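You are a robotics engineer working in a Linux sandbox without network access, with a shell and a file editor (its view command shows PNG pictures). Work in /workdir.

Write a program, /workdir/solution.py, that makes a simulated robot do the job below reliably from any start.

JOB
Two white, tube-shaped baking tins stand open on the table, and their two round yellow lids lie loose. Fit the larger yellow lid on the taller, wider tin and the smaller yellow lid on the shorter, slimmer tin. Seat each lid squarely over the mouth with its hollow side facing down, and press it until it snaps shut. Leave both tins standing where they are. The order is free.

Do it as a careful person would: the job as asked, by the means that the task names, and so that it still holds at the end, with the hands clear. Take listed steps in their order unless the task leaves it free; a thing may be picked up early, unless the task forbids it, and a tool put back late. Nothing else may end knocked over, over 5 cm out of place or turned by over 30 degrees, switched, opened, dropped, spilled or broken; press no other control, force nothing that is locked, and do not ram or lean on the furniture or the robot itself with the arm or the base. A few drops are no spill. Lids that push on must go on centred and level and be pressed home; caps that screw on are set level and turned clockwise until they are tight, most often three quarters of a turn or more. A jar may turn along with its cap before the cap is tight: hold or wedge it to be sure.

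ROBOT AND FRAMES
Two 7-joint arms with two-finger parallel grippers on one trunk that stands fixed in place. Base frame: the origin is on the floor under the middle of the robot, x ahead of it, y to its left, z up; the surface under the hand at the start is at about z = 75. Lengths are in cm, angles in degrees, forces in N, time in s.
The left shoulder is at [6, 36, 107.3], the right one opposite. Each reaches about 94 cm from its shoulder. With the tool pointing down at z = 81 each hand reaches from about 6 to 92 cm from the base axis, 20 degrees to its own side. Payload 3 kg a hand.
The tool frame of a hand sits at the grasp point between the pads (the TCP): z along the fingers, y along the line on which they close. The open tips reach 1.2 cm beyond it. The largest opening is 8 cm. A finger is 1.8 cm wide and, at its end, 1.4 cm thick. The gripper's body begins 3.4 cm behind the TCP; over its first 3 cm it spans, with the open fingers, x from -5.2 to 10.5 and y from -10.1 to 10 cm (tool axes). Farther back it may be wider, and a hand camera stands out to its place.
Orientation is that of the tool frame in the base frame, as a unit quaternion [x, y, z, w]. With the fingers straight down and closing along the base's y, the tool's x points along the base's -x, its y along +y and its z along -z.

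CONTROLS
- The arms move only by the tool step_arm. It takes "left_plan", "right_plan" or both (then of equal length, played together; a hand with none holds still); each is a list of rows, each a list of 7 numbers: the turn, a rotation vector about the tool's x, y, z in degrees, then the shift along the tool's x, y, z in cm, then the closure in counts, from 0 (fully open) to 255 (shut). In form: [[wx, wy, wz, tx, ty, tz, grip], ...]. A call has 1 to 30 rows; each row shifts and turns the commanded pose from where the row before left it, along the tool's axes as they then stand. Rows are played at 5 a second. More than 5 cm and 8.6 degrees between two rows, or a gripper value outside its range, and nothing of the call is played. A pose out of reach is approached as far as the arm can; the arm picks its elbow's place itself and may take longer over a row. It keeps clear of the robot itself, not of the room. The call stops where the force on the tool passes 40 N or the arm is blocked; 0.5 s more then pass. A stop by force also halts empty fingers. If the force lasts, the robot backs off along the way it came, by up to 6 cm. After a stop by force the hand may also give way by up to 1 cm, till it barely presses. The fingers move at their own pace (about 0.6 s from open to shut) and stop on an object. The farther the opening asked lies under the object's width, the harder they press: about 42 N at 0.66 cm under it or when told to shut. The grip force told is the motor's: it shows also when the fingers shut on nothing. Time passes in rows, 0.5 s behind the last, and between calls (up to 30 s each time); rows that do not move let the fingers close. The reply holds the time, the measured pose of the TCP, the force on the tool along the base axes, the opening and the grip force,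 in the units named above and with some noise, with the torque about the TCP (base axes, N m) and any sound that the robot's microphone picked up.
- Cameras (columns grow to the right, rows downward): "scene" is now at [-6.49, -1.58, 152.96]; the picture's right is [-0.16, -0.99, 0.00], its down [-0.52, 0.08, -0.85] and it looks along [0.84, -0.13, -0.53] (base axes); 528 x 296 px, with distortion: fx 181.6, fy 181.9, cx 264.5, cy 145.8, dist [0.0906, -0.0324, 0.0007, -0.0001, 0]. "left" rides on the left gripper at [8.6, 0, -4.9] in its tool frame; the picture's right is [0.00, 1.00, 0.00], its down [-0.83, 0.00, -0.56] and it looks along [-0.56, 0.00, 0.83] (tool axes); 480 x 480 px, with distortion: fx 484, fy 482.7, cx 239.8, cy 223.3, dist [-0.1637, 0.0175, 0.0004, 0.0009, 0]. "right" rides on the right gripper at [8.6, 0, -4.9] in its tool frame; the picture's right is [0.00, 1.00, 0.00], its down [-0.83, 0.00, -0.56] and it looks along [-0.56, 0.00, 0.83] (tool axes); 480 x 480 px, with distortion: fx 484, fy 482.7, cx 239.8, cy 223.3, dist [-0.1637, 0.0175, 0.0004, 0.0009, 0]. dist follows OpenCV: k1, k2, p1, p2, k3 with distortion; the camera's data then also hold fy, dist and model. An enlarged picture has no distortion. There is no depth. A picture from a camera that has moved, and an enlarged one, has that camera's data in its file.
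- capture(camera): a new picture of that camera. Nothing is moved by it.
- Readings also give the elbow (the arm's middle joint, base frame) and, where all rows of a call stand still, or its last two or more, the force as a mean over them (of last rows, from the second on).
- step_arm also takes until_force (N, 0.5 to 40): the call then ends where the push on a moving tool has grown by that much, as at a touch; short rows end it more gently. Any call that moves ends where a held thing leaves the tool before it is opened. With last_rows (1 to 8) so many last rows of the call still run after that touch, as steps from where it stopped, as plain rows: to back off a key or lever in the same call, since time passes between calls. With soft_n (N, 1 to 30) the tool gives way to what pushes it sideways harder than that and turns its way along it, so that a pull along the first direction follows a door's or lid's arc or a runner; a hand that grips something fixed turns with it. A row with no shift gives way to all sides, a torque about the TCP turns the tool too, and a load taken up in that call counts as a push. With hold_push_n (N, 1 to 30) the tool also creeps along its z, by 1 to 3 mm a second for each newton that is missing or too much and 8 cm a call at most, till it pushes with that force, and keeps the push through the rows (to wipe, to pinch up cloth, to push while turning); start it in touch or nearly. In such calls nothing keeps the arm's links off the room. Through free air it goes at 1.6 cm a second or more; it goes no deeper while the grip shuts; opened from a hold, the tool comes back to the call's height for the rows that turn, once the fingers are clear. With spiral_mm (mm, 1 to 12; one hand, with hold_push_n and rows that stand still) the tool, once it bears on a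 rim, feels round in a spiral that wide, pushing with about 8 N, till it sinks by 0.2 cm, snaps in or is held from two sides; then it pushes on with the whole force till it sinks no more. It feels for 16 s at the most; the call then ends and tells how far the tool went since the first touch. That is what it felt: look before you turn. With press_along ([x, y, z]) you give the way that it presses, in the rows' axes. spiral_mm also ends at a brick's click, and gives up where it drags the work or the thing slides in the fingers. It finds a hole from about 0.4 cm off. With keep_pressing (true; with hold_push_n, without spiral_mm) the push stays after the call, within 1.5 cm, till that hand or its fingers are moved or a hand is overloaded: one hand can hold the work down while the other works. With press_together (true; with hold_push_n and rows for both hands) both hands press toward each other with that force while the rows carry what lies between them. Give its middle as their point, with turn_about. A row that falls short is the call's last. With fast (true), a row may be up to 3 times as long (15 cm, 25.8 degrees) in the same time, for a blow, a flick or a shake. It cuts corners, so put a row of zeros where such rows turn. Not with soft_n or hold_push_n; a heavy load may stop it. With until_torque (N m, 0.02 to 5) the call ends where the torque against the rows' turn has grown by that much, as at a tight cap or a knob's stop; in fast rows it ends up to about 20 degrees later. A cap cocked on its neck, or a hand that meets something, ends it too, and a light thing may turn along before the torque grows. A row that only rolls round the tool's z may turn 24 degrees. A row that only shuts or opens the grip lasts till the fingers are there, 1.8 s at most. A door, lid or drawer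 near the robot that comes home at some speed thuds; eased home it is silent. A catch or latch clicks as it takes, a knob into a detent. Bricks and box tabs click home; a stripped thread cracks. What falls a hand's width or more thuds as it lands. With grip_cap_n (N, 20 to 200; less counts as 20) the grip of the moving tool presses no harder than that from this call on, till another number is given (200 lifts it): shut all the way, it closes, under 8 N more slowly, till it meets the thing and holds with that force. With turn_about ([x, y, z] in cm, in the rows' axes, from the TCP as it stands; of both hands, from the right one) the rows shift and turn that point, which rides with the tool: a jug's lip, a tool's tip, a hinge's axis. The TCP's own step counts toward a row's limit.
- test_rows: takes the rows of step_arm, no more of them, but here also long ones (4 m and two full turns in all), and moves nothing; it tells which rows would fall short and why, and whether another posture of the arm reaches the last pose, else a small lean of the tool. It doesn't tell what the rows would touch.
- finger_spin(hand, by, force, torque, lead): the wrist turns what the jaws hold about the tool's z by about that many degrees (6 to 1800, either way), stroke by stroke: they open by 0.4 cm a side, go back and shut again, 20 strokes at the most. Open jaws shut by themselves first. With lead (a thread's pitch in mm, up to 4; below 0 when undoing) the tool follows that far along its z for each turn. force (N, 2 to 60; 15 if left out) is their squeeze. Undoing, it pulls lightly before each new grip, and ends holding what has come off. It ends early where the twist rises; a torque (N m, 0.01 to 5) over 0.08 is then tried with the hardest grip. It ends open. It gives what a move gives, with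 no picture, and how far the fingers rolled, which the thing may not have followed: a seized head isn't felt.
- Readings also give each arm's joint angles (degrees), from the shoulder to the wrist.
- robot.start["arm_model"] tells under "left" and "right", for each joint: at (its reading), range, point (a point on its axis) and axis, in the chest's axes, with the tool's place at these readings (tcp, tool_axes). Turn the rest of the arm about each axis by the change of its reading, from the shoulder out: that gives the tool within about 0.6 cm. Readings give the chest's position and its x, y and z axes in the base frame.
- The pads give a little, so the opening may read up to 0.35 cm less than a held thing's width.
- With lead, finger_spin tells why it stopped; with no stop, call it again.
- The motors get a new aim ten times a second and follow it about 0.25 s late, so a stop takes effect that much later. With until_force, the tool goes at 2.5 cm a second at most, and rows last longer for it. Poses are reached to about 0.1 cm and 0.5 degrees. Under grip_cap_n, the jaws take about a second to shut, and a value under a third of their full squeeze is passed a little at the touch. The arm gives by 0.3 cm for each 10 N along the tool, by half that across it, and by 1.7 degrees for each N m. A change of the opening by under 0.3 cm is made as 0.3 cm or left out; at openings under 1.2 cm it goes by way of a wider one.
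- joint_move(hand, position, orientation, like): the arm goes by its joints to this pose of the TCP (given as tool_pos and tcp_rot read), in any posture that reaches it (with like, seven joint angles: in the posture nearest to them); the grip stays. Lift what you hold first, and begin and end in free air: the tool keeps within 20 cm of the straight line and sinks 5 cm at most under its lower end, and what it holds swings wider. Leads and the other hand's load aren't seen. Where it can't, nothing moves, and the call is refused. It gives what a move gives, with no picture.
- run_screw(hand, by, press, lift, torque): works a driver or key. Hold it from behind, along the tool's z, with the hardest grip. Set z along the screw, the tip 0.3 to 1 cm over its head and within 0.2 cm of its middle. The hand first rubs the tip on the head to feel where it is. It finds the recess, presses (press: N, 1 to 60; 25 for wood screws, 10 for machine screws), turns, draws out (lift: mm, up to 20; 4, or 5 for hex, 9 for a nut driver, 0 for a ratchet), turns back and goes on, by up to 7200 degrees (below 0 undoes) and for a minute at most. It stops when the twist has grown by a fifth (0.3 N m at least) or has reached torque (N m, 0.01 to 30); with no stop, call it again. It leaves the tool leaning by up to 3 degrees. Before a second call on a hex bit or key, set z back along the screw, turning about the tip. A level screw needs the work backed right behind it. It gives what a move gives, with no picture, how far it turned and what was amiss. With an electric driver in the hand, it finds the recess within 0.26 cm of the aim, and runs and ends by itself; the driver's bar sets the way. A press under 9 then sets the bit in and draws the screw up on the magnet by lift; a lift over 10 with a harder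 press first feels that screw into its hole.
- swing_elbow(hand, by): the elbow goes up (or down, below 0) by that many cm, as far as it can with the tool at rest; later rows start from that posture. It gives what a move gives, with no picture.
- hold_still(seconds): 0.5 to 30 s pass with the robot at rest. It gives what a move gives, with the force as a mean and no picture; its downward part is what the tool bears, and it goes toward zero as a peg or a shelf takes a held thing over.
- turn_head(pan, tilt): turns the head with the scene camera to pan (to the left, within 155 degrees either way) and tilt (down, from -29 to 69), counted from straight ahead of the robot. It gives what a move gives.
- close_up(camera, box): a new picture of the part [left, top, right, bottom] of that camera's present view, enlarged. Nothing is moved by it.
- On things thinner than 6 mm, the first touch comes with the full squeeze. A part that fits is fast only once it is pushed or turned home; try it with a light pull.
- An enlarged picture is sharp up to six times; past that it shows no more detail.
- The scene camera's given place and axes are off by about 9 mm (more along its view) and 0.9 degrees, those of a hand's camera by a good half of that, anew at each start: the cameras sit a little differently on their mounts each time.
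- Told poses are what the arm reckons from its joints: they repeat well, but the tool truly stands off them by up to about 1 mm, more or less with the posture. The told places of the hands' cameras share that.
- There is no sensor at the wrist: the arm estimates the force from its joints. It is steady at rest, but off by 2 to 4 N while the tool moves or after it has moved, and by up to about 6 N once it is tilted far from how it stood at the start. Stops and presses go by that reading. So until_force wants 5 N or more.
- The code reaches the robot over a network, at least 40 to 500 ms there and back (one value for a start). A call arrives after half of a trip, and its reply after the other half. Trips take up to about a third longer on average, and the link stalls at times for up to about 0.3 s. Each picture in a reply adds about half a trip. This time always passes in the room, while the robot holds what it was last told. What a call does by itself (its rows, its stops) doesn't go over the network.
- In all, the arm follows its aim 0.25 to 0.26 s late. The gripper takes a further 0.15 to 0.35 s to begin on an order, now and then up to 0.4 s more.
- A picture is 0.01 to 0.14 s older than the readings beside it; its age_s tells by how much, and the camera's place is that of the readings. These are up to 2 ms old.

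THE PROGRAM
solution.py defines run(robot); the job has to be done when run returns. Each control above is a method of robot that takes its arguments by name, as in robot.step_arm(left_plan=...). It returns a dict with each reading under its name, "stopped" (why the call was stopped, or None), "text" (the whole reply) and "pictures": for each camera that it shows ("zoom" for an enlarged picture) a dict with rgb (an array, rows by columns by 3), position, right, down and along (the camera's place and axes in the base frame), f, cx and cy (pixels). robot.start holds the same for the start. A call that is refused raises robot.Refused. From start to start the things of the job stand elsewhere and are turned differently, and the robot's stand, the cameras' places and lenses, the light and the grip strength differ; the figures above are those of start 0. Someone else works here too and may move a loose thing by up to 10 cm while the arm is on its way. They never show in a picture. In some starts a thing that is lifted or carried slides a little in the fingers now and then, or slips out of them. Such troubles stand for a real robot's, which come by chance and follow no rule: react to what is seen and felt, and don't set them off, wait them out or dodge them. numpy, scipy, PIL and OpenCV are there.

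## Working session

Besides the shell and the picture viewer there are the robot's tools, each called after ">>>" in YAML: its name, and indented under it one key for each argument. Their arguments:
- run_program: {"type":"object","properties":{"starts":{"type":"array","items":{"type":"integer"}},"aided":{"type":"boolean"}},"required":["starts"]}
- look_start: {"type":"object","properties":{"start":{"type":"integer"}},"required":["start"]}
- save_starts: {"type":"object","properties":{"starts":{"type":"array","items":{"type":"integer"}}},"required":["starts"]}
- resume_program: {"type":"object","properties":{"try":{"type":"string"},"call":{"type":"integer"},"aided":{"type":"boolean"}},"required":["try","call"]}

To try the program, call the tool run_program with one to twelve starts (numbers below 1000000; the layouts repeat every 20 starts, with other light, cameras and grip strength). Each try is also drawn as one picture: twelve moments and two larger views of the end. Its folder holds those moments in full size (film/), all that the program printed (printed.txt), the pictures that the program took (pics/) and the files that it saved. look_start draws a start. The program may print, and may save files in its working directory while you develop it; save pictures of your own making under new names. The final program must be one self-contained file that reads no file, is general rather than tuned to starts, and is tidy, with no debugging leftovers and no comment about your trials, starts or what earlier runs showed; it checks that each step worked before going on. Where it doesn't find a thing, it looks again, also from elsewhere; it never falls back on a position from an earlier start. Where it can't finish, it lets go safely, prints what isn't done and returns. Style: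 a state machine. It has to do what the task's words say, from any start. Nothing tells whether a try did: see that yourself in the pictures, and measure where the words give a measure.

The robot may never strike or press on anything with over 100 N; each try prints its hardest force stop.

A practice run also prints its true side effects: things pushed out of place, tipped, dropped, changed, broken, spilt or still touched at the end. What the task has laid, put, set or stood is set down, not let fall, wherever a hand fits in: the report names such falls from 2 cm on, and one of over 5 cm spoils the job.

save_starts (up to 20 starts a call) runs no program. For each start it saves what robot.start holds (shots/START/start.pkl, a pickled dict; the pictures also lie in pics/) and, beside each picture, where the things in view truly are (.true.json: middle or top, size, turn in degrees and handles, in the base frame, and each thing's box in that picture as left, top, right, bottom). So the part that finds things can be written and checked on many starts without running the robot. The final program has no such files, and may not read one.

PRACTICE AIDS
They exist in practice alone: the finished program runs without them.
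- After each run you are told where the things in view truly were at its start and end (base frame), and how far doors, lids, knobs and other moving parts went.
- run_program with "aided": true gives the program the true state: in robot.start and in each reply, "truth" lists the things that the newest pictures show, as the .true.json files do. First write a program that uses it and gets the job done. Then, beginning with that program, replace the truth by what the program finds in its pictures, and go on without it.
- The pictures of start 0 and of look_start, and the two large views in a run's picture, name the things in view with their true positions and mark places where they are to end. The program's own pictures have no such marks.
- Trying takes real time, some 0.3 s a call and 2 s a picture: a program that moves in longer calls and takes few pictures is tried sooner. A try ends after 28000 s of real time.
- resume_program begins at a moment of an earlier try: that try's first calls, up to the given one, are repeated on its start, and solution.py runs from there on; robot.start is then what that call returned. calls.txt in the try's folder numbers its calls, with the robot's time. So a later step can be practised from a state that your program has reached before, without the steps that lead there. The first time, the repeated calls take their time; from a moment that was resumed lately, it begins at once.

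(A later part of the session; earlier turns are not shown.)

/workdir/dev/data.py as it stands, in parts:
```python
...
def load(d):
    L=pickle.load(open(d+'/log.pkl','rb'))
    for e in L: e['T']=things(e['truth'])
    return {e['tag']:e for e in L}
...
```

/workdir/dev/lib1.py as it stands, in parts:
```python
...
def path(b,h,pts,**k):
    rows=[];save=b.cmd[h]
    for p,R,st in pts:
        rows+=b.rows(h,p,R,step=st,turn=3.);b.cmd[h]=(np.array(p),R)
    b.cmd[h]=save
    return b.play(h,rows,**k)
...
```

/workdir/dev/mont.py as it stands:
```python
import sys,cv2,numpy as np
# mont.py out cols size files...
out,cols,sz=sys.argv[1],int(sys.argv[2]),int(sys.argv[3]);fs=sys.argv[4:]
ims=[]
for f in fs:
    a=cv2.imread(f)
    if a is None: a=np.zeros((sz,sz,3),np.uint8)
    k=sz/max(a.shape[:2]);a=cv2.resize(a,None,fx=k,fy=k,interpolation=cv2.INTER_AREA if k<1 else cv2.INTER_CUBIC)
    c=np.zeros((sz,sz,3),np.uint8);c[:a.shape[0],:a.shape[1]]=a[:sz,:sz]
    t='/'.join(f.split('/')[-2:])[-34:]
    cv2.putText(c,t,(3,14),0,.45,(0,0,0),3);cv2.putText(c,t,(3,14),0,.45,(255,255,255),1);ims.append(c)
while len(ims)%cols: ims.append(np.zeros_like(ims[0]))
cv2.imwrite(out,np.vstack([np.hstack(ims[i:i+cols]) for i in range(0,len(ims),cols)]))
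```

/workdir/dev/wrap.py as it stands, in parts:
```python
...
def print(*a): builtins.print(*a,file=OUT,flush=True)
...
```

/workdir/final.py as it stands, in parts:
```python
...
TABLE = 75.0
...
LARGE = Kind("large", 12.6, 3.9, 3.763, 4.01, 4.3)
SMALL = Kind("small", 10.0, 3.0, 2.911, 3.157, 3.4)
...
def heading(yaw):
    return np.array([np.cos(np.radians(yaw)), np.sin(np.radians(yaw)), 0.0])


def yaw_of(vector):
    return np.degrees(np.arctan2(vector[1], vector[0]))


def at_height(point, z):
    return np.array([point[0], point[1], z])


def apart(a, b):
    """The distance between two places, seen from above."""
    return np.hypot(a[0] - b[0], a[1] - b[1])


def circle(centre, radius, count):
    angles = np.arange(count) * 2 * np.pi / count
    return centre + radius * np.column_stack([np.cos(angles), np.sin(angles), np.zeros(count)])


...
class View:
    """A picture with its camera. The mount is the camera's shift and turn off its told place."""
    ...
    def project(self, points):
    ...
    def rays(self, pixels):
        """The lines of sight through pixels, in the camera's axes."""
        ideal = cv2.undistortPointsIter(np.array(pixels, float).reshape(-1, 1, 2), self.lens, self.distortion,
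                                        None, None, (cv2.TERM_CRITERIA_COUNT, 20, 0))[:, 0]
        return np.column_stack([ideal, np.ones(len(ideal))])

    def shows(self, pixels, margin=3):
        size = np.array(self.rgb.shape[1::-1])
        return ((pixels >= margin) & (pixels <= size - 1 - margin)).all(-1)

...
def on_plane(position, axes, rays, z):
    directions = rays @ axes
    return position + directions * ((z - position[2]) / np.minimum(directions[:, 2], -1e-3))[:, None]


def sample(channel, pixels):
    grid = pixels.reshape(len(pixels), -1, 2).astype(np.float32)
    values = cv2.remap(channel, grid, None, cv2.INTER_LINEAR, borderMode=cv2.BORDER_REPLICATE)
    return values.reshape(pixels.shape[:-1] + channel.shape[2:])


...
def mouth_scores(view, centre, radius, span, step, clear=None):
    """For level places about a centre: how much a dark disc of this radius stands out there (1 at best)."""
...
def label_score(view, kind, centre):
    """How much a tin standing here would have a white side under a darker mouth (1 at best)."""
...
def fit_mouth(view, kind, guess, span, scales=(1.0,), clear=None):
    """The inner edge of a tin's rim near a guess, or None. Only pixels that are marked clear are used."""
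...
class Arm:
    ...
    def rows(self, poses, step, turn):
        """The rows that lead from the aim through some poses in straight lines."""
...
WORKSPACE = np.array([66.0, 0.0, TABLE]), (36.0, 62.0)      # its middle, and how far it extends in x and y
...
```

>>> run_program:
  starts: [206,209,225,226,229,246,249,266]

```text
start 206: the program ran to its end; ended at 375 s after 214 calls; force stops 0; side effects: none; picture: runs/056_start206/film.png
truly, at the start (base frame, cm): cocoa tin middle [86.7, 5.7, 81.3], turned 149.0 degrees; empty baking powder tin middle [66.6, -21.2, 80.0], turned 109.0 degrees; lid middle [65.0, 21.0, 75.9], turned -90.0 degrees; lid middle [63.0, -7.0, 75.9], turned -90.0 degrees; lid middle [87.0, 32.0, 85.3], turned -80.0 degrees; choc spread jar middle [87.0, 32.0, 80.5], turned -80.0 degrees
truly, at the end (base frame, cm): cocoa tin middle [87.0, 5.6, 81.3], turned 151.0 degrees; empty baking powder tin middle [66.6, -21.2, 80.0], turned 108.0 degrees; lid middle [66.6, -21.2, 84.5], turned -99.0 degrees
truly, parts that move: kitchen scale tare button slides from 0 (shut) to 2 (open) mm: -0 at the start, -0 to -0 on the way, -0 at the end

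start 209: the program ran to its end; ended at 139 s after 106 calls; force stops 0; side effects: none; picture: runs/056_start209/film.png
truly, at the start (base frame, cm): cocoa tin middle [82.9, 1.6, 81.3], turned -25.0 degrees; empty baking powder tin middle [56.5, -30.5, 80.0], turned -105.0 degrees; lid middle [65.0, 21.0, 75.9], turned -90.0 degrees; lid middle [87.0, 32.0, 85.3], turned -80.0 degrees; lid middle [63.0, -7.0, 75.9], turned -90.0 degrees; choc spread jar middle [87.0, 32.0, 80.5], turned -80.0 degrees; teaspoon middle [85.0, 20.0, 75.7], turned -15.0 degrees
truly, at the end (base frame, cm): cocoa tin middle [82.9, 1.6, 81.3], turned -25.0 degrees; empty baking powder tin middle [56.5, -30.5, 80.0], turned -105.0 degrees; lid middle [56.5, -30.5, 84.5], turned -111.0 degrees

start 225: the program ran to its end; ended at 405 s after 240 calls; force stops 0; side effects: none; picture: runs/056_start225/film.png
truly, at the start (base frame, cm): cocoa tin middle [88.0, 11.2, 81.3], turned -149.0 degrees; empty baking powder tin middle [63.4, -22.9, 80.0], turned 39.0 degrees; lid middle [65.0, 26.0, 75.9], turned -90.0 degrees; lid middle [87.0, 37.0, 85.3], turned -80.0 degrees; lid middle [63.0, -2.0, 75.9], turned -90.0 degrees; choc spread jar middle [87.0, 37.0, 80.5], turned -80.0 degrees; teaspoon middle [85.0, 25.0, 75.7], turned -15.0 degrees
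truly, at the end (base frame, cm): cocoa tin middle [88.1, 11.1, 81.3], turned -148.0 degrees; empty baking powder tin middle [63.4, -22.9, 80.0], turned 39.0 degrees; lid middle [63.4, -22.9, 84.5], turned -107.0 degrees
truly, parts that move: kitchen scale tare button slides from 0 (shut) to 2 (open) mm: -0 at the start, -0 to -0 on the way, -0 at the end

start 226: the program ran to its end; ended at 251 s after 189 calls; force stops 0; side effects: none; picture: runs/056_start226/film.png
truly, at the start (base frame, cm): cocoa tin middle [86.7, 5.7, 81.3], turned 149.0 degrees; empty baking powder tin middle [66.6, -21.2, 80.0], turned 109.0 degrees; lid middle [65.0, 21.0, 75.9], turned -90.0 degrees; lid middle [63.0, -7.0, 75.9], turned -90.0 degrees; lid middle [87.0, 32.0, 85.3], turned -80.0 degrees; choc spread jar middle [87.0, 32.0, 80.5], turned -80.0 degrees; teaspoon middle [85.0, 20.0, 75.7], turned -15.0 degrees
truly, at the end (base frame, cm): cocoa tin middle [87.3, 5.5, 81.3], turned 153.0 degrees; empty baking powder tin middle [66.6, -21.2, 80.0], turned 109.0 degrees
truly, parts that move: kitchen scale tare button slides from 0 (shut) to 2 (open) mm: -0 at the start, -0 to -0 on the way, -0 at the end

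start 229: the program ran to its end; ended at 144 s after 106 calls; force stops 0; side effects: none; picture: runs/056_start229/film.png
truly, at the start (base frame, cm): cocoa tin middle [82.9, 1.6, 81.3], turned -25.0 degrees; empty baking powder tin middle [56.5, -30.5, 80.0], turned -105.0 degrees; lid middle [65.0, 21.0, 75.9], turned -90.0 degrees; lid middle [63.0, -7.0, 75.9], turned -90.0 degrees
truly, at the end (base frame, cm): cocoa tin middle [82.9, 1.6, 81.3], turned -25.0 degrees; empty baking powder tin middle [56.5, -30.5, 80.0], turned -105.0 degrees; lid middle [56.5, -30.5, 84.5], turned -110.0 degrees

start 246: the program ran to its end; ended at 344 s after 250 calls; force stops 0; side effects: none; picture: runs/056_start246/film.png
truly, at the start (base frame, cm): cocoa tin middle [86.7, 5.7, 81.3], turned 149.0 degrees; empty baking powder tin middle [66.6, -21.2, 80.0], turned 109.0 degrees; lid middle [65.0, 21.0, 75.9], turned -90.0 degrees; lid middle [87.0, 32.0, 85.3], turned -80.0 degrees; lid middle [63.0, -7.0, 75.9], turned -90.0 degrees; choc spread jar middle [87.0, 32.0, 80.5], turned -80.0 degrees; teaspoon middle [85.0, 20.0, 75.7], turned -15.0 degrees
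truly, at the end (base frame, cm): cocoa tin middle [87.8, 5.0, 81.3], turned 154.0 degrees; empty baking powder tin middle [66.7, -21.2, 80.0], turned 108.0 degrees; lid middle [66.7, -21.2, 84.5], turned -103.0 degrees

start 249: the program ran to its end; ended at 154 s after 106 calls; force stops 0; side effects: none; picture: runs/056_start249/film.png
truly, at the start (base frame, cm): cocoa tin middle [82.9, 1.6, 81.3], turned -25.0 degrees; empty baking powder tin middle [56.5, -30.5, 80.0], turned -104.0 degrees; lid middle [65.0, 21.0, 75.9], turned -90.0 degrees; lid middle [63.0, -7.0, 75.9], turned -90.0 degrees; lid middle [87.0, 32.0, 85.3], turned -80.0 degrees
truly, at the end (base frame, cm): cocoa tin middle [83.0, 1.6, 81.3], turned -26.0 degrees; empty baking powder tin middle [56.5, -30.5, 80.0], turned -105.0 degrees; lid middle [56.5, -30.5, 84.5], turned -111.0 degrees

start 266: the program ran to its end; ended at 214 s after 122 calls; force stops 0; side effects: none; picture: runs/056_start266/film.png
truly, at the start (base frame, cm): cocoa tin middle [86.7, 5.7, 81.3], turned 149.0 degrees; empty baking powder tin middle [66.6, -21.2, 80.0], turned 109.0 degrees; lid middle [65.0, 21.0, 75.9], turned -90.0 degrees; lid middle [63.0, -7.0, 75.9], turned -90.0 degrees; lid middle [87.0, 32.0, 85.3], turned -80.0 degrees
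truly, at the end (base frame, cm): cocoa tin middle [86.8, 5.6, 81.3], turned 148.0 degrees; empty baking powder tin middle [66.6, -21.2, 80.0], turned 109.0 degrees; lid middle [66.6, -21.2, 84.5], turned -103.0 degrees
```

```bash
cd /workdir && for s in 206 225 226 246 266; do echo == $s; grep -E " T[lr] |NOT|Giving" runs/056_start$s/out.txt | grep -v -E "SURVEY>PLAN|MEASURE_|NUDGE>INSPECT$|SEAT>REL|RELEASE>INS|RECOVER>SURVEY" | cut -c1-150; done
```

```text
== 206
18/14 Tl GRASP>CARRY lid [65.85 20.77 75.93] 0 held [-1.56  0.09  1.8 ] [-0.5  0. ] w7.76 g19.9 y-7 t0 touch
36/14 Tl CARRY>None tin [86.71  5.7 ] held [-1.56  0.09  1.8 ] [-0.5  0. ] w7.44 g0.1 y-7 t1 thud (left hand): the held thing left the tool; the comma
46/21 Tl GRASP>CARRY lid [63.97 21.04 75.94] 0 held [-1.47  0.04  1.82] [-0.2  0. ] w7.8 g19.4 y-7 t0 touch
64/22 Tl CARRY>SEAT tin [86.64  5.7 ] held [-2.28 -0.05  2.11] [-1.5  1.4] w7.56 g18.4 y-21 t14
72/25 Tl INSPECT>NUDGE lid [86.37  5.73 88.  ] 17
80/27 Tl INSPECT>PRESS lid [86.67  5.54 87.9 ] 10
83/27 Tl PRESS>INSPECT touch
88/29 Tl INSPECT>NUDGE lid [86.75  5.46 87.79] 10
96/31 Tl INSPECT>PRESS lid [86.98  5.65 87.15] 0
99/31 Tl PRESS>INSPECT snap touch
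104/33 Tl INSPECT>CHOOSE lid [86.99  5.59 87.01] 0
== 225
18/14 Tl GRASP>CARRY lid [65.81 25.74 75.95] 0 held [-1.46 -0.05  1.8 ] [-0.3 -0.1] w7.76 g16.5 y-2 t0 touch
36/14 Tl CARRY>None tin [87.94 11.15] held [-1.46 -0.05  1.8 ] [-0.3 -0.1] w7.48 g0.0 y-2 t0 (left hand): the held thing left the tool; the comman
46/21 Tl GRASP>CARRY lid [67.34 25.47 75.96] 0 held [-1.54 -0.03  1.78] [-0.1 -0.1] w7.76 g20.6 y-2 t0 touch
64/21 Tl CARRY>None tin [87.94 11.15] held [-1.54 -0.03  1.78] [-0.1 -0.1] w7.46 g0.1 y-2 t-0 (left hand): the held thing left the tool; the comman
74/28 Tl GRASP>CARRY lid [68.81 25.7  75.95] 0 held [-1.49 -0.04  1.8 ] [0. 0.] w7.82 g16.8 y-2 t0 touch
92/28 Tl CARRY>None tin [87.94 11.15] held [-1.49 -0.04  1.8 ] [0. 0.] w7.52 g0.0 y-2 t0 (left hand): the held thing left the tool; the comman
102/35 Tl GRASP>CARRY lid [70.2  25.35 75.96] 0 held [-1.42  0.02  1.77] [-0.1  0. ] w7.8 g17.4 y-2 t0 touch
120/36 Tl CARRY>SEAT tin [87.85 11.13] held [-1.53 -0.02  1.89] [ 1.1 -0.4] w7.8 g16.7 y-17 t13
128/39 Tl INSPECT>NUDGE lid [87.77 11.18 87.87] 13
136/41 Tl INSPECT>PRESS lid [88.03 11.05 87.2 ] 0
139/41 Tl PRESS>INSPECT snap touch
144/43 Tl INSPECT>CHOOSE lid [88.06 11.04 87.05] 0
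== 226
18/15 Tl GRASP>CARRY lid [66.3  20.39 75.92] 0 held [-1.62 -0.02  1.81] [-0.4 -0. ] w7.8 g17.8 y-22 t0 touch
38/16 Tl CARRY>SEAT tin [86.71  5.66] held [-1.66 -0.09  1.99] [-0.3  2. ] w7.8 g17.5 y-21 t14
46/19 Tl INSPECT>NUDGE lid [86.43  5.85 88.09] 17
54/21 Tl INSPECT>PRESS lid [86.68  5.52 87.99] 9
57/21 Tl PRESS>INSPECT touch
62/23 Tl INSPECT>NUDGE lid [86.73  5.49 87.96] 9
70/25 Tl INSPECT>PRESS lid [86.72  5.45 87.92] 9
73/25 Tl PRESS>INSPECT touch
78/27 Tl INSPECT>NUDGE lid [86.75  5.39 87.82] 10
86/29 Tl INSPECT>NUDGE lid [87.03  5.49 87.85] 10
94/31 Tl INSPECT>PRESS lid [87.32  5.53 87.16] 0
97/31 Tl PRESS>INSPECT snap touch
102/33 Tl INSPECT>CHOOSE lid [87.3   5.5  87.05] 0
Giving up on the small lid.
The small lid is NOT fitted.
== 246
18/15 Tl GRASP>CARRY lid [65.52 20.64 75.97] 0 held [-1.42 -0.04  1.77] [-0.3  0.1] w7.81 g17.8 y-22 t0 touch
38/16 Tl CARRY>SEAT tin [86.64  5.69] held [-1.76 -0.12  1.89] [-0.2  1.3] w7.74 g17.6 y-21 t14
46/19 Tl INSPECT>NUDGE lid [86.14  6.05 88.13] 18
54/21 Tl INSPECT>NUDGE lid [86.34  5.81 88.08] 14
62/23 Tl INSPECT>PRESS lid [86.44  5.64 88.16] 8
65/23 Tl PRESS>INSPECT touch
70/25 Tl INSPECT>PRESS lid [86.48  5.63 88.12] 8
73/25 Tl PRESS>INSPECT touch
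78/27 Tl INSPECT>NUDGE lid [86.52  5.66 88.11] 8
86/29 Tl INSPECT>NUDGE lid [86.54  5.6  88.12] 8
94/31 Tl INSPECT>PRESS lid [86.59  5.56 88.13] 8
97/31 Tl PRESS>INSPECT touch
102/33 Tl INSPECT>NUDGE lid [86.63  5.55 88.1 ] 8
110/35 Tl INSPECT>NUDGE lid [86.62  5.51 88.12] 8
118/37 Tl INSPECT>PRESS lid [86.65  5.48 88.14] 8
121/37 Tl PRESS>INSPECT touch
126/39 Tl INSPECT>NUDGE lid [86.66  5.48 88.11] 8
134/41 Tl INSPECT>NUDGE lid [86.66  5.48 88.11] 8
142/43 Tl INSPECT>PRESS lid [86.67  5.45 88.14] 8
145/43 Tl PRESS>INSPECT touch
150/45 Tl INSPECT>NUDGE lid [86.71  5.45 88.12] 8
158/47 Tl INSPECT>NUDGE lid [86.77  5.43 88.11] 8
166/49 Tl INSPECT>PRESS lid [86.99  5.34 88.11] 8
169/49 Tl PRESS>INSPECT touch
174/51 Tl INSPECT>NUDGE lid [87.04  5.31 88.09] 8
182/53 Tl INSPECT>NUDGE lid [87.04  5.3  88.09] 8
190/55 Tl INSPECT>PRESS lid [87.4   5.16 88.1 ] 8
193/55 Tl PRESS>INSPECT touch
198/57 Tl INSPECT>NUDGE lid [87.45  5.14 88.08] 8
Giving up on the large lid.
201/57 Tl GIVE_UP>CHOOSE
The large lid is NOT fitted.
== 266
18/15 Tl GRASP>CARRY lid [66.44 20.66 75.92] 0 held [-1.51  0.09  1.78] [-0.4 -0. ] w7.74 g18.7 y-22 t0 touch
38/16 Tl CARRY>SEAT tin [86.6   5.68] held [-1.87 -0.04  1.94] [-0.6  1.6] w7.72 g18.0 y-21 t14
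46/19 Tl INSPECT>NUDGE lid [86.33  5.98 88.03] 18
54/21 Tl INSPECT>NUDGE lid [86.56  5.84 87.96] 12
62/23 Tl INSPECT>PRESS lid [86.81  5.64 87.46] 4
65/23 Tl PRESS>INSPECT snap touch
70/25 Tl INSPECT>CHOOSE lid [86.78  5.68 87.03] 0
```

```bash
cd /workdir && grep -A40 "INSPECT>CHOOSE" runs/056_start226/out.txt | cut -c1-190; ls runs/056_start226/*.png | tail -22 | xargs -n1 basename | tr '\n' ' '
```

```text
102/33 Tl INSPECT>CHOOSE lid [87.3   5.5  87.05] 0
105/35 tr SURVEY>PLAN tin [ 66.5 -20. ] lid [63.07 -5.79 75.68] 0
109/36 tr MEASURE_TIN>SURVEY
111/38 tr SURVEY>SEARCH lid [63.09 -5.79 75.65] 0
115/40 tl SEARCH>PLAN tin [76.75 35.75] lid [63.09 -5.79 75.65] 0
119/41 tl MEASURE_TIN>SURVEY
121/43 tr SURVEY>PLAN tin [ 66.5 -20. ] lid [63.08 -5.79 75.66] 0
125/44 tr MEASURE_TIN>SURVEY
127/46 tr SURVEY>SEARCH lid [63.07 -5.79 75.67] 0
131/48 tl SEARCH>PLAN tin [76.75 35.75] lid [63.07 -5.79 75.67] 0
135/49 tl MEASURE_TIN>SURVEY
137/51 tr SURVEY>PLAN tin [ 66.5 -20. ] lid [63.06 -5.79 75.68] 0
141/52 tr MEASURE_TIN>SURVEY
143/54 tr SURVEY>SEARCH lid [63.07 -5.79 75.67] 0
147/56 tl SEARCH>PLAN tin [76.75 35.75] lid [63.07 -5.79 75.67] 0
151/57 tl MEASURE_TIN>SURVEY
153/59 tr SURVEY>PLAN tin [ 66.5 -20. ] lid [63.06 -5.79 75.68] 0
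157/60 tr MEASURE_TIN>SURVEY
159/62 tr SURVEY>SEARCH lid [63.05 -5.79 75.7 ] 0
163/64 tl SEARCH>PLAN tin [76.75 35.75] lid [63.05 -5.79 75.7 ] 0
167/65 tl MEASURE_TIN>SURVEY
169/67 tr SURVEY>PLAN tin [ 66.5 -20. ] lid [63.08 -5.79 75.67] 0
173/68 tr MEASURE_TIN>SURVEY
175/70 tr SURVEY>SEARCH lid [63.08 -5.79 75.67] 0
179/72 tl SEARCH>PLAN tin [76.75 35.75] lid [63.08 -5.79 75.67] 0
183/73 tl MEASURE_TIN>SURVEY
185/75 tr SURVEY>PLAN tin [ 66.5 -20. ] lid [63.09 -5.79 75.66] 0
Giving up on the small lid.
189/75 tr GIVE_UP>CHOOSE
189/75 tr FINISH>DONE
The large lid is pressed home.
The small lid is NOT fitted.
time 250.5
54SEARCH.png 55SEARCH.png 56MEASURE_TIN.png 57SURVEY.png 58SURVEY.png 59MEASURE_TIN.png 60SURVEY.png 61SURVEY.png 62SEARCH.png 63SEARCH.png 64MEASURE_TIN.png 65SURVEY.png 66SURVEY.png 67MEASURE_TIN.png 68SURVEY.png 69SURVEY.png 70SEARCH.png 71SEARCH.png 72MEASURE_TIN.png 73SURVEY.png 74SURVEY.png film.png 
```

```bash
cd /workdir && d=runs/056_start246; ls $d/*.png | sed -n 15,30p | xargs -n1 basename | tr '\n' ' '; python3 dev/mont.py /tmp/m.png 3 480 $d/15CARRY.png $d/16RELEASE.png $d/18INSPECT.png $d/20INSPECT.png $d/22INSPECT.png $d/56INSPECT.png
```

```text
14GRASP.png 15CARRY.png 16RELEASE.png 17INSPECT.png 18INSPECT.png 19INSPECT.png 20INSPECT.png 21INSPECT.png 22INSPECT.png 23INSPECT.png 24INSPECT.png 25INSPECT.png 26INSPECT.png 27INSPECT.png 28INSPECT.png 29INSPECT.png 
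```

View /tmp/m.png

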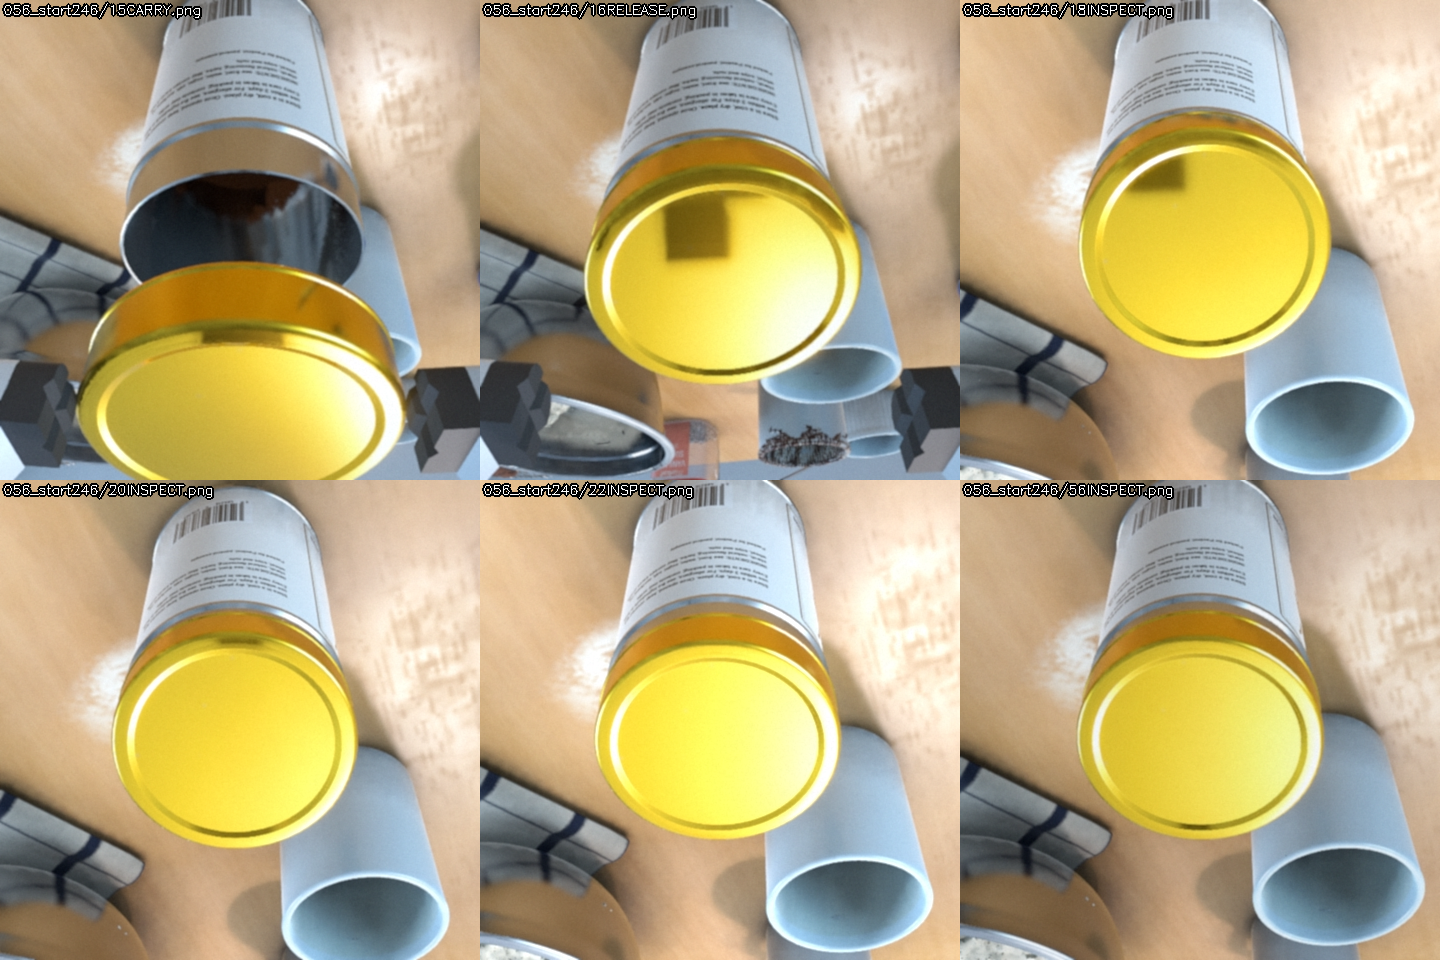

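```bash
cd /workdir && d=runs/056_start226; python3 dev/mont.py /tmp/m.png 2 600 $d/34SURVEY.png $d/35MEASURE_TIN.png $d/39SEARCH.png $d/40MEASURE_TIN.png; python3 - <<'E'
import pickle,sys
sys.path.insert(0,'.')
from final import *
L=pickle.load(open('runs/056_start226/log.pkl','rb'))
v=View(L[35]['pic'])
c=np.array([66.5,-20,85.])
for s in (0.95,1,1.05):
    p,sc=mouth_scores(v,c,SMALL.mouth*s,(12,12),0.1)
    print(s,sc.max(),p.reshape(-1,3)[sc.argmax()])
m=fit_mouth(v,SMALL,c,12.0,(0.95,1,1.05))
print(m and (m.centre,len(m.rays),label_score(v,SMALL,m.centre)))
print(label_score(v,SMALL,np.array([66.6,-21.2,85.])))
E
```

```text
0.95 0.894318163394928 [ 66.1 -21.2  85. ]
1 0.9886648058891296 [ 66.1 -21.2  85. ]
1.05 0.9897534847259521 [ 66.2 -21.   85. ]
(array([ 66.18120553, -21.11616674,  85.        ]), 90, np.float64(0.25))
0.14772727272727273
```

View /tmp/m.png

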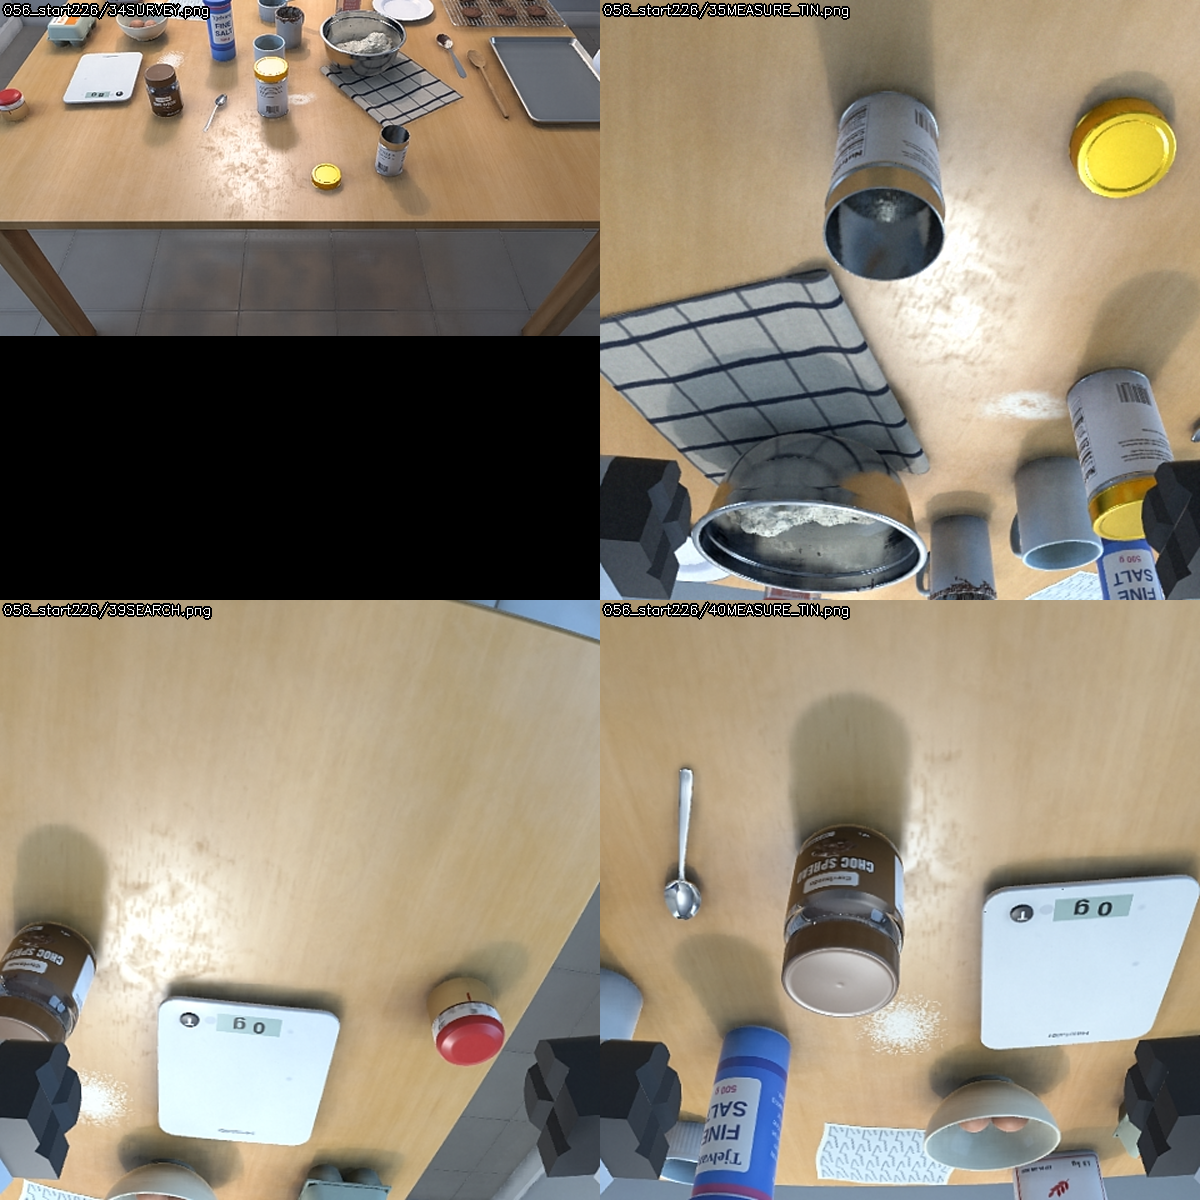

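```bash
cd /workdir && ls shots | wc -l; ls runs | wc -l; ls dev; ls runs/*/log.pkl | wc -l; du -sh runs
```

```text
20
176
brief.sh
build.sh
data.py
e1.py
e10.py
e11.py
e12.py
e13.py
e14.py
e15.py
e16.py
e17.py
e18.py
e2.py
e3.py
e4.py
e5.py
e6.py
e7.py
e8.py
e9.py
kin.py
lib0.py
lib1.py
mock.py
mont.py
show.sh
sub.py
t1.py
t2.py
t3.py
t4.py
t5.py
t6.py
t7.py
t8.py
u1.py
u2.py
u3.py
u4.py
u5.py
v0.py
v9.py
wrap.py
x1.py
x2.py
x3.py
x4.py
x5.py
x6.py
x7.py
x8.py
x9.py
110
7.1G	runs
```

```bash
cd /workdir && df -h . | tail -1; cat > dev/w1.py <<'E'
# label statistics of real tins in the first close look
import pickle,sys,glob
sys.path.insert(0,'.')
from final import *
def stats(view,kind,centre):
    facing = yaw_of(view.position - centre)
    side = np.array([[at_height(centre + kind.radius * heading(facing + turn), z)
                      for z in np.linspace(TABLE + 1.5, kind.rim - 3, 8)] for turn in range(-45, 46, 9)])
    pixels = view.project(side)
    colours = sample(view.rgb, pixels)[view.shows(pixels)]
    if len(colours)<10: return None
    inside = sample(view.rgb, view.project(circle(centre, 0.6 * kind.mouth, 16))[None])[0]
    grey=(np.ptp(colours, axis=1) < 0.3 * colours.max(1))
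    r=colours.mean(1)/np.median(inside.mean(1))
    return grey.mean(),np.median(r),[(grey&(r>t)).mean().round(2) for t in (1.8,1.5,1.3)]
seen=set();rows=[]
for f in sorted(glob.glob('runs/*/log.pkl'),reverse=True):
    s=f.split('start')[1].split('/')[0]
    if s in seen: continue
    try: L=pickle.load(open(f,'rb'))
    except Exception: continue
    seen.add(s)
    for i,e in enumerate(L):
        if e['tag'].endswith('MEASURE_TIN') and i and not L[i-1]['tag'].endswith('MEASURE_TIN'):
            v=View(e['pic'])
            best=None
            for kind in (LARGE,SMALL):
                c=on_plane(v.position,v.axes,v.rays([[240,200]]),kind.rim)[0]
                m=fit_mouth(v,kind,c,4.0,(0.95,1,1.05))
                if m is not None:
                    st=stats(v,kind,m.centre)
                    if st and (best is None or len(m.rays)>best[0]): best=(len(m.rays),kind.name,m.centre[:2].round(1),st)
            if best: rows.append((best[3][1],f.split('/')[1],e['tag'],best))
            else: print('none',f,e['tag'])
rows.sort(key=lambda r:r[0])
for r in rows[:25]: print(round(float(r[0]),2),r[1],r[2],r[3][:3],round(float(r[3][3][0]),2),[float(x) for x in r[3][3][2]])
print(len(rows),np.percentile([r[0] for r in rows],[10,50,90]))
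print('least grey',sorted(round(float(r[3][3][0]),2) for r in rows)[:10])
E
python3 dev/w1.py 2>&1 | tail -45
```

```text
/dev/vda        252G  8.5G   73G  11% /
none runs/056_start226/log.pkl 40MEASURE_TIN
none runs/056_start226/log.pkl 48MEASURE_TIN
none runs/056_start226/log.pkl 56MEASURE_TIN
none runs/056_start226/log.pkl 64MEASURE_TIN
none runs/056_start226/log.pkl 72MEASURE_TIN
1.61 056_start226 51MEASURE_TIN (88, 'small', array([ 66.2, -21.1])) 1.0 [0.23, 0.75, 0.94]
1.61 056_start226 59MEASURE_TIN (90, 'small', array([ 66.2, -21.1])) 1.0 [0.27, 0.76, 0.93]
1.63 056_start226 43MEASURE_TIN (89, 'small', array([ 66.2, -21.1])) 1.0 [0.22, 0.73, 0.93]
1.64 056_start226 35MEASURE_TIN (90, 'small', array([ 66.2, -21.1])) 1.0 [0.25, 0.77, 0.93]
1.64 054_start200 23MEASURE_TIN (89, 'small', array([ 68.4, -22.5])) 1.0 [0.36, 0.7, 0.92]
1.65 056_start226 67MEASURE_TIN (90, 'small', array([ 66.3, -21.1])) 1.0 [0.27, 0.78, 0.93]
1.73 054_start202 22MEASURE_TIN (78, 'small', array([ 64.7, -24.8])) 1.0 [0.36, 0.73, 0.82]
1.73 055_start215 23MEASURE_TIN (90, 'small', array([ 53.7, -22.9])) 1.0 [0.43, 0.75, 0.85]
1.74 055_start210 31MEASURE_TIN (86, 'small', array([ 78.6, -11.8])) 1.0 [0.42, 0.82, 0.93]
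1.74 056_start246 59MEASURE_TIN (90, 'small', array([ 66.3, -20.5])) 1.0 [0.42, 0.9, 0.98]
1.75 026_start85 40MEASURE_TIN (90, 'small', array([ 63.3, -22.4])) 1.0 [0.48, 0.76, 0.9]
1.81 049_start127 57MEASURE_TIN (84, 'small', array([ 65.5, -35.7])) 1.0 [0.52, 0.88, 0.99]
1.82 054_start203 30MEASURE_TIN (79, 'small', array([ 73. , -42.8])) 1.0 [0.51, 0.82, 0.92]
1.82 055_start216 23MEASURE_TIN (83, 'small', array([ 73.4, -30.8])) 1.0 [0.52, 0.89, 0.98]
1.82 044_start91 30MEASURE_TIN (90, 'small', array([ 59.7, -15.8])) 1.0 [0.51, 0.89, 0.97]
1.83 049_start131 40MEASURE_TIN (90, 'small', array([ 59.4, -16.2])) 1.0 [0.52, 0.85, 0.91]
1.85 056_start249 23MEASURE_TIN (84, 'small', array([ 56.1, -30.7])) 0.88 [0.56, 0.81, 0.82]
1.85 049_start117 35MEASURE_TIN (86, 'small', array([ 71.2, -20.1])) 1.0 [0.6, 0.81, 0.88]
1.91 032_start80 43MEASURE_TIN (85, 'small', array([ 68.5, -22.4])) 1.0 [0.72, 0.95, 1.0]
1.92 049_start122 34MEASURE_TIN (86, 'small', array([ 65. , -24.7])) 1.0 [0.64, 0.84, 0.91]
1.92 055_start210 02MEASURE_TIN (86, 'large', array([67.4, 10.9])) 0.97 [0.55, 0.89, 0.91]
1.93 054_start205 29MEASURE_TIN (90, 'small', array([ 63. , -22.6])) 1.0 [0.64, 0.85, 0.9]
1.95 049_start131 19MEASURE_TIN (83, 'large', array([61.6, 12.8])) 0.99 [0.65, 0.93, 0.98]
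1.97 040_start83 23MEASURE_TIN (77, 'small', array([ 73. , -43.6])) 1.0 [0.61, 0.75, 0.81]
1.97 049_start121 36MEASURE_TIN (90, 'small', array([ 54.9, -27.1])) 1.0 [0.64, 0.75, 0.86]
104 [1.76854529 2.43115771 4.39637523]
least grey [0.88, 0.88, 0.9, 0.92, 0.92, 0.92, 0.93, 0.95, 0.97, 0.97]
```

```bash
cd /workdir && ls shots/0 shots/0/pics; python3 - <<'E'
import json
t=json.load(open([__import__('glob').glob('shots/0/pics/*scene*.true.json')][0][0]))
print(json.dumps(t)[:900])
E
```

```text
shots/0:
pics
start.pkl

shots/0/pics:
000_left.json
000_left.png
000_left.true.json
000_right.json
000_right.png
000_right.true.json
000_scene.json
000_scene.png
000_scene.true.json
{"time_s": 0.0, "things": [{"name": "cocoa tin", "centre": [78.7, -5.6, 81.3], "size": [7.8, 7.8, 12.6], "yaw": 48.0, "tilt": 0, "foot_top_z": [75.0, 87.6], "box": [242, 158, 256, 183]}, {"name": "empty baking powder tin", "centre": [68.4, -22.2, 80.0], "size": [6.0, 6.0, 10.0], "yaw": -119.0, "tilt": 0, "foot_top_z": [75.0, 85.0], "box": [275, 170, 286, 191]}, {"name": "lid", "centre": [65.0, 16.0, 75.9], "size": [8.6, 8.6, 1.8], "yaw": -90.0, "tilt": 0, "foot_top_z": [75.0, 76.8], "box": [204, 193, 221, 207]}, {"name": "lid", "centre": [63.0, -12.0, 75.9], "size": [6.8, 6.8, 1.8], "yaw": -90.0, "tilt": 0, "foot_top_z": [75.0, 76.8], "box": [259, 190, 270, 201]}, {"name": "lid", "centre": [87.0, 27.0, 85.3], "size": [7.4, 7.3, 2.0], "yaw": -80.0, "tilt": 0, "foot_top_z": [84.3, 86.3]}, {"name": "choc spread jar", "centre": [87.0, 27.0, 80.5], "size": [7.8, 7.8, 11.0], "yaw": -80.0, "til
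```

```bash
cd /workdir && cat > dev/w2.py <<'E'
# tin finder on every first survey and on the hand's pictures, for several label ratios
import pickle,sys,glob,json
sys.path.insert(0,'.')
import final
from final import *
T={}
for n in range(20):
    t=json.load(open(f'shots/{n}/pics/000_scene.true.json'))['things']
    T[n]={LARGE:[x['centre'] for x in t if x['name']=='cocoa tin'],SMALL:[x['centre'] for x in t if 'powder tin' in x['name']]}
def lab(view,kind,centre):
    facing = yaw_of(view.position - centre)
    side = np.array([[at_height(centre + kind.radius * heading(facing + turn), z)
                      for z in np.linspace(TABLE + 1.5, kind.rim - 3, 8)] for turn in range(-45, 46, 9)])
    pixels = view.project(side)
    colours = sample(view.rgb, pixels)[view.shows(pixels)]
    if len(colours)<10: return np.zeros(4)
    inside = sample(view.rgb, view.project(circle(centre, 0.6 * kind.mouth, 16))[None])[0]
    grey=(np.ptp(colours, axis=1) < 0.3 * colours.max(1))
    r=colours.mean(1)/np.median(inside.mean(1))
    return np.array([(grey&(r>t)).mean() for t in (1.8,1.55,1.4,1.25)])
seen=set();true=[];false=[]
for f in sorted(glob.glob('runs/*/log.pkl'),reverse=True):
    s=int(f.split('start')[1].split('/')[0])
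    if s in seen: continue
    try: L=pickle.load(open(f,'rb'))
    except Exception: continue
    if len(L)<2 or L[1]['tag']!='01SURVEY': continue
    seen.add(s)
    v=View(L[1]['pic'])
    for kind in (LARGE,SMALL):
        places, scores = mouth_scores(v, at_height(WORKSPACE[0], kind.rim), kind.mouth, WORKSPACE[1], 0.25)
        scores = cv2.GaussianBlur(scores, (0, 0), 1.0)
        peaks = (scores == cv2.dilate(scores, np.ones((17, 17)))) & (scores > 0.45)
        c=[(sc,p,lab(v,kind,p)) for sc,p in zip(scores[peaks],places[peaks])]
        tr=T[s%20][kind]
        if not tr: continue
        good=[x for x in c if apart(x[1],tr[0])<5]
        bad=[x for x in c if apart(x[1],tr[0])>=5]
        fs=lambda x:x[0]*np.minimum(1,0.3+x[2])
        g=np.max([fs(x) for x in good],0) if good else np.zeros(4)
        true.append((g,s,kind.name))
        for x in bad:
            other=T[s%20][SMALL if kind is LARGE else LARGE]
            false.append((fs(x),s,kind.name,x[1][:2],round(float(x[0]),2),bool(other and apart(x[1],other[0])<9),g))
np.set_printoptions(precision=2,suppress=True,linewidth=170)
print(len(true))
for r in sorted(true,key=lambda r:r[0][0])[:10]: print('true',*r)
for r in sorted([r for r in false if not r[5]],key=lambda r:-r[0][2])[:12]: print('false',*r)
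for r in sorted([r for r in false if r[5]],key=lambda r:-(r[0][2]-r[6][2]))[:8]: print('other tin',*r)
E
python3 dev/w2.py 2>&1 | tail -45
```

```text
102
true [0. 0. 0. 0.] 105 large
true [0.7 0.7 0.7 0.7] 110 large
true [0.71 0.71 0.71 0.71] 213 large
true [0.73 0.73 0.73 0.73] 9 small
true [0.74 0.74 0.74 0.74] 219 large
true [0.75 0.75 0.75 0.75] 204 large
true [0.75 0.84 0.84 0.84] 65 small
true [0.76 0.76 0.76 0.76] 108 large
true [0.77 0.78 0.78 0.78] 249 small
true [0.8 0.8 0.8 0.8] 205 large
false [0.78 0.78 0.78 0.78] 105 large [93.5 13.5] 0.78 False [0. 0. 0. 0.]
false [0.45 0.69 0.78 0.84] 204 large [99.   11.75] 0.85 False [0.75 0.75 0.75 0.75]
false [0.43 0.76 0.76 0.76] 64 small [80.25 15.75] 0.76 False [0.91 0.91 0.91 0.91]
false [0.34 0.67 0.73 0.73] 101 small [92.75  6.5 ] 0.73 False [0.83 0.83 0.83 0.83]
false [0.35 0.69 0.71 0.71] 211 small [102.   12.5] 0.71 False [0.84 0.84 0.84 0.84]
false [0.31 0.63 0.7  0.7 ] 204 small [85.25 17.5 ] 0.7 False [0.88 0.88 0.88 0.88]
false [0.3  0.62 0.69 0.69] 208 small [97.    0.75] 0.69 False [0.89 0.89 0.89 0.89]
false [0.66 0.69 0.69 0.69] 214 large [77.75 28.  ] 0.69 False [0.87 0.87 0.87 0.87]
false [0.32 0.6  0.69 0.69] 115 small [100.    7.5] 0.69 False [0.88 0.88 0.88 0.88]
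false [0.28 0.59 0.68 0.68] 131 small [100.75  13.  ] 0.68 False [0.94 0.94 0.94 0.94]
false [0.43 0.63 0.68 0.73] 64 large [93. 10.] 0.73 False [0.88 0.88 0.88 0.88]
false [0.34 0.65 0.68 0.68] 219 small [95.    2.25] 0.68 False [0.95 0.95 0.95 0.95]
other tin [0.5  0.54 0.55 0.55] 105 large [ 63.  -21.5] 0.6 True [0. 0. 0. 0.]
other tin [0.76 0.76 0.76 0.76] 101 small [55.    6.75] 0.76 True [0.83 0.83 0.83 0.83]
other tin [0.78 0.78 0.78 0.78] 117 small [56.25  7.5 ] 0.78 True [0.87 0.87 0.87 0.87]
other tin [0.7 0.7 0.7 0.7] 212 small [78.    9.75] 0.7 True [0.82 0.82 0.82 0.82]
other tin [0.67 0.67 0.67 0.67] 122 small [62.75 14.5 ] 0.67 True [0.82 0.82 0.82 0.82]
other tin [0.67 0.67 0.67 0.67] 118 small [54.  9.] 0.67 True [0.85 0.85 0.85 0.85]
other tin [0.56 0.6  0.62 0.62] 201 large [ 52.25 -24.5 ] 0.64 True [0.82 0.82 0.82 0.82]
other tin [0.66 0.66 0.66 0.66] 200 small [82.   -4.75] 0.66 True [0.87 0.87 0.87 0.87]
```

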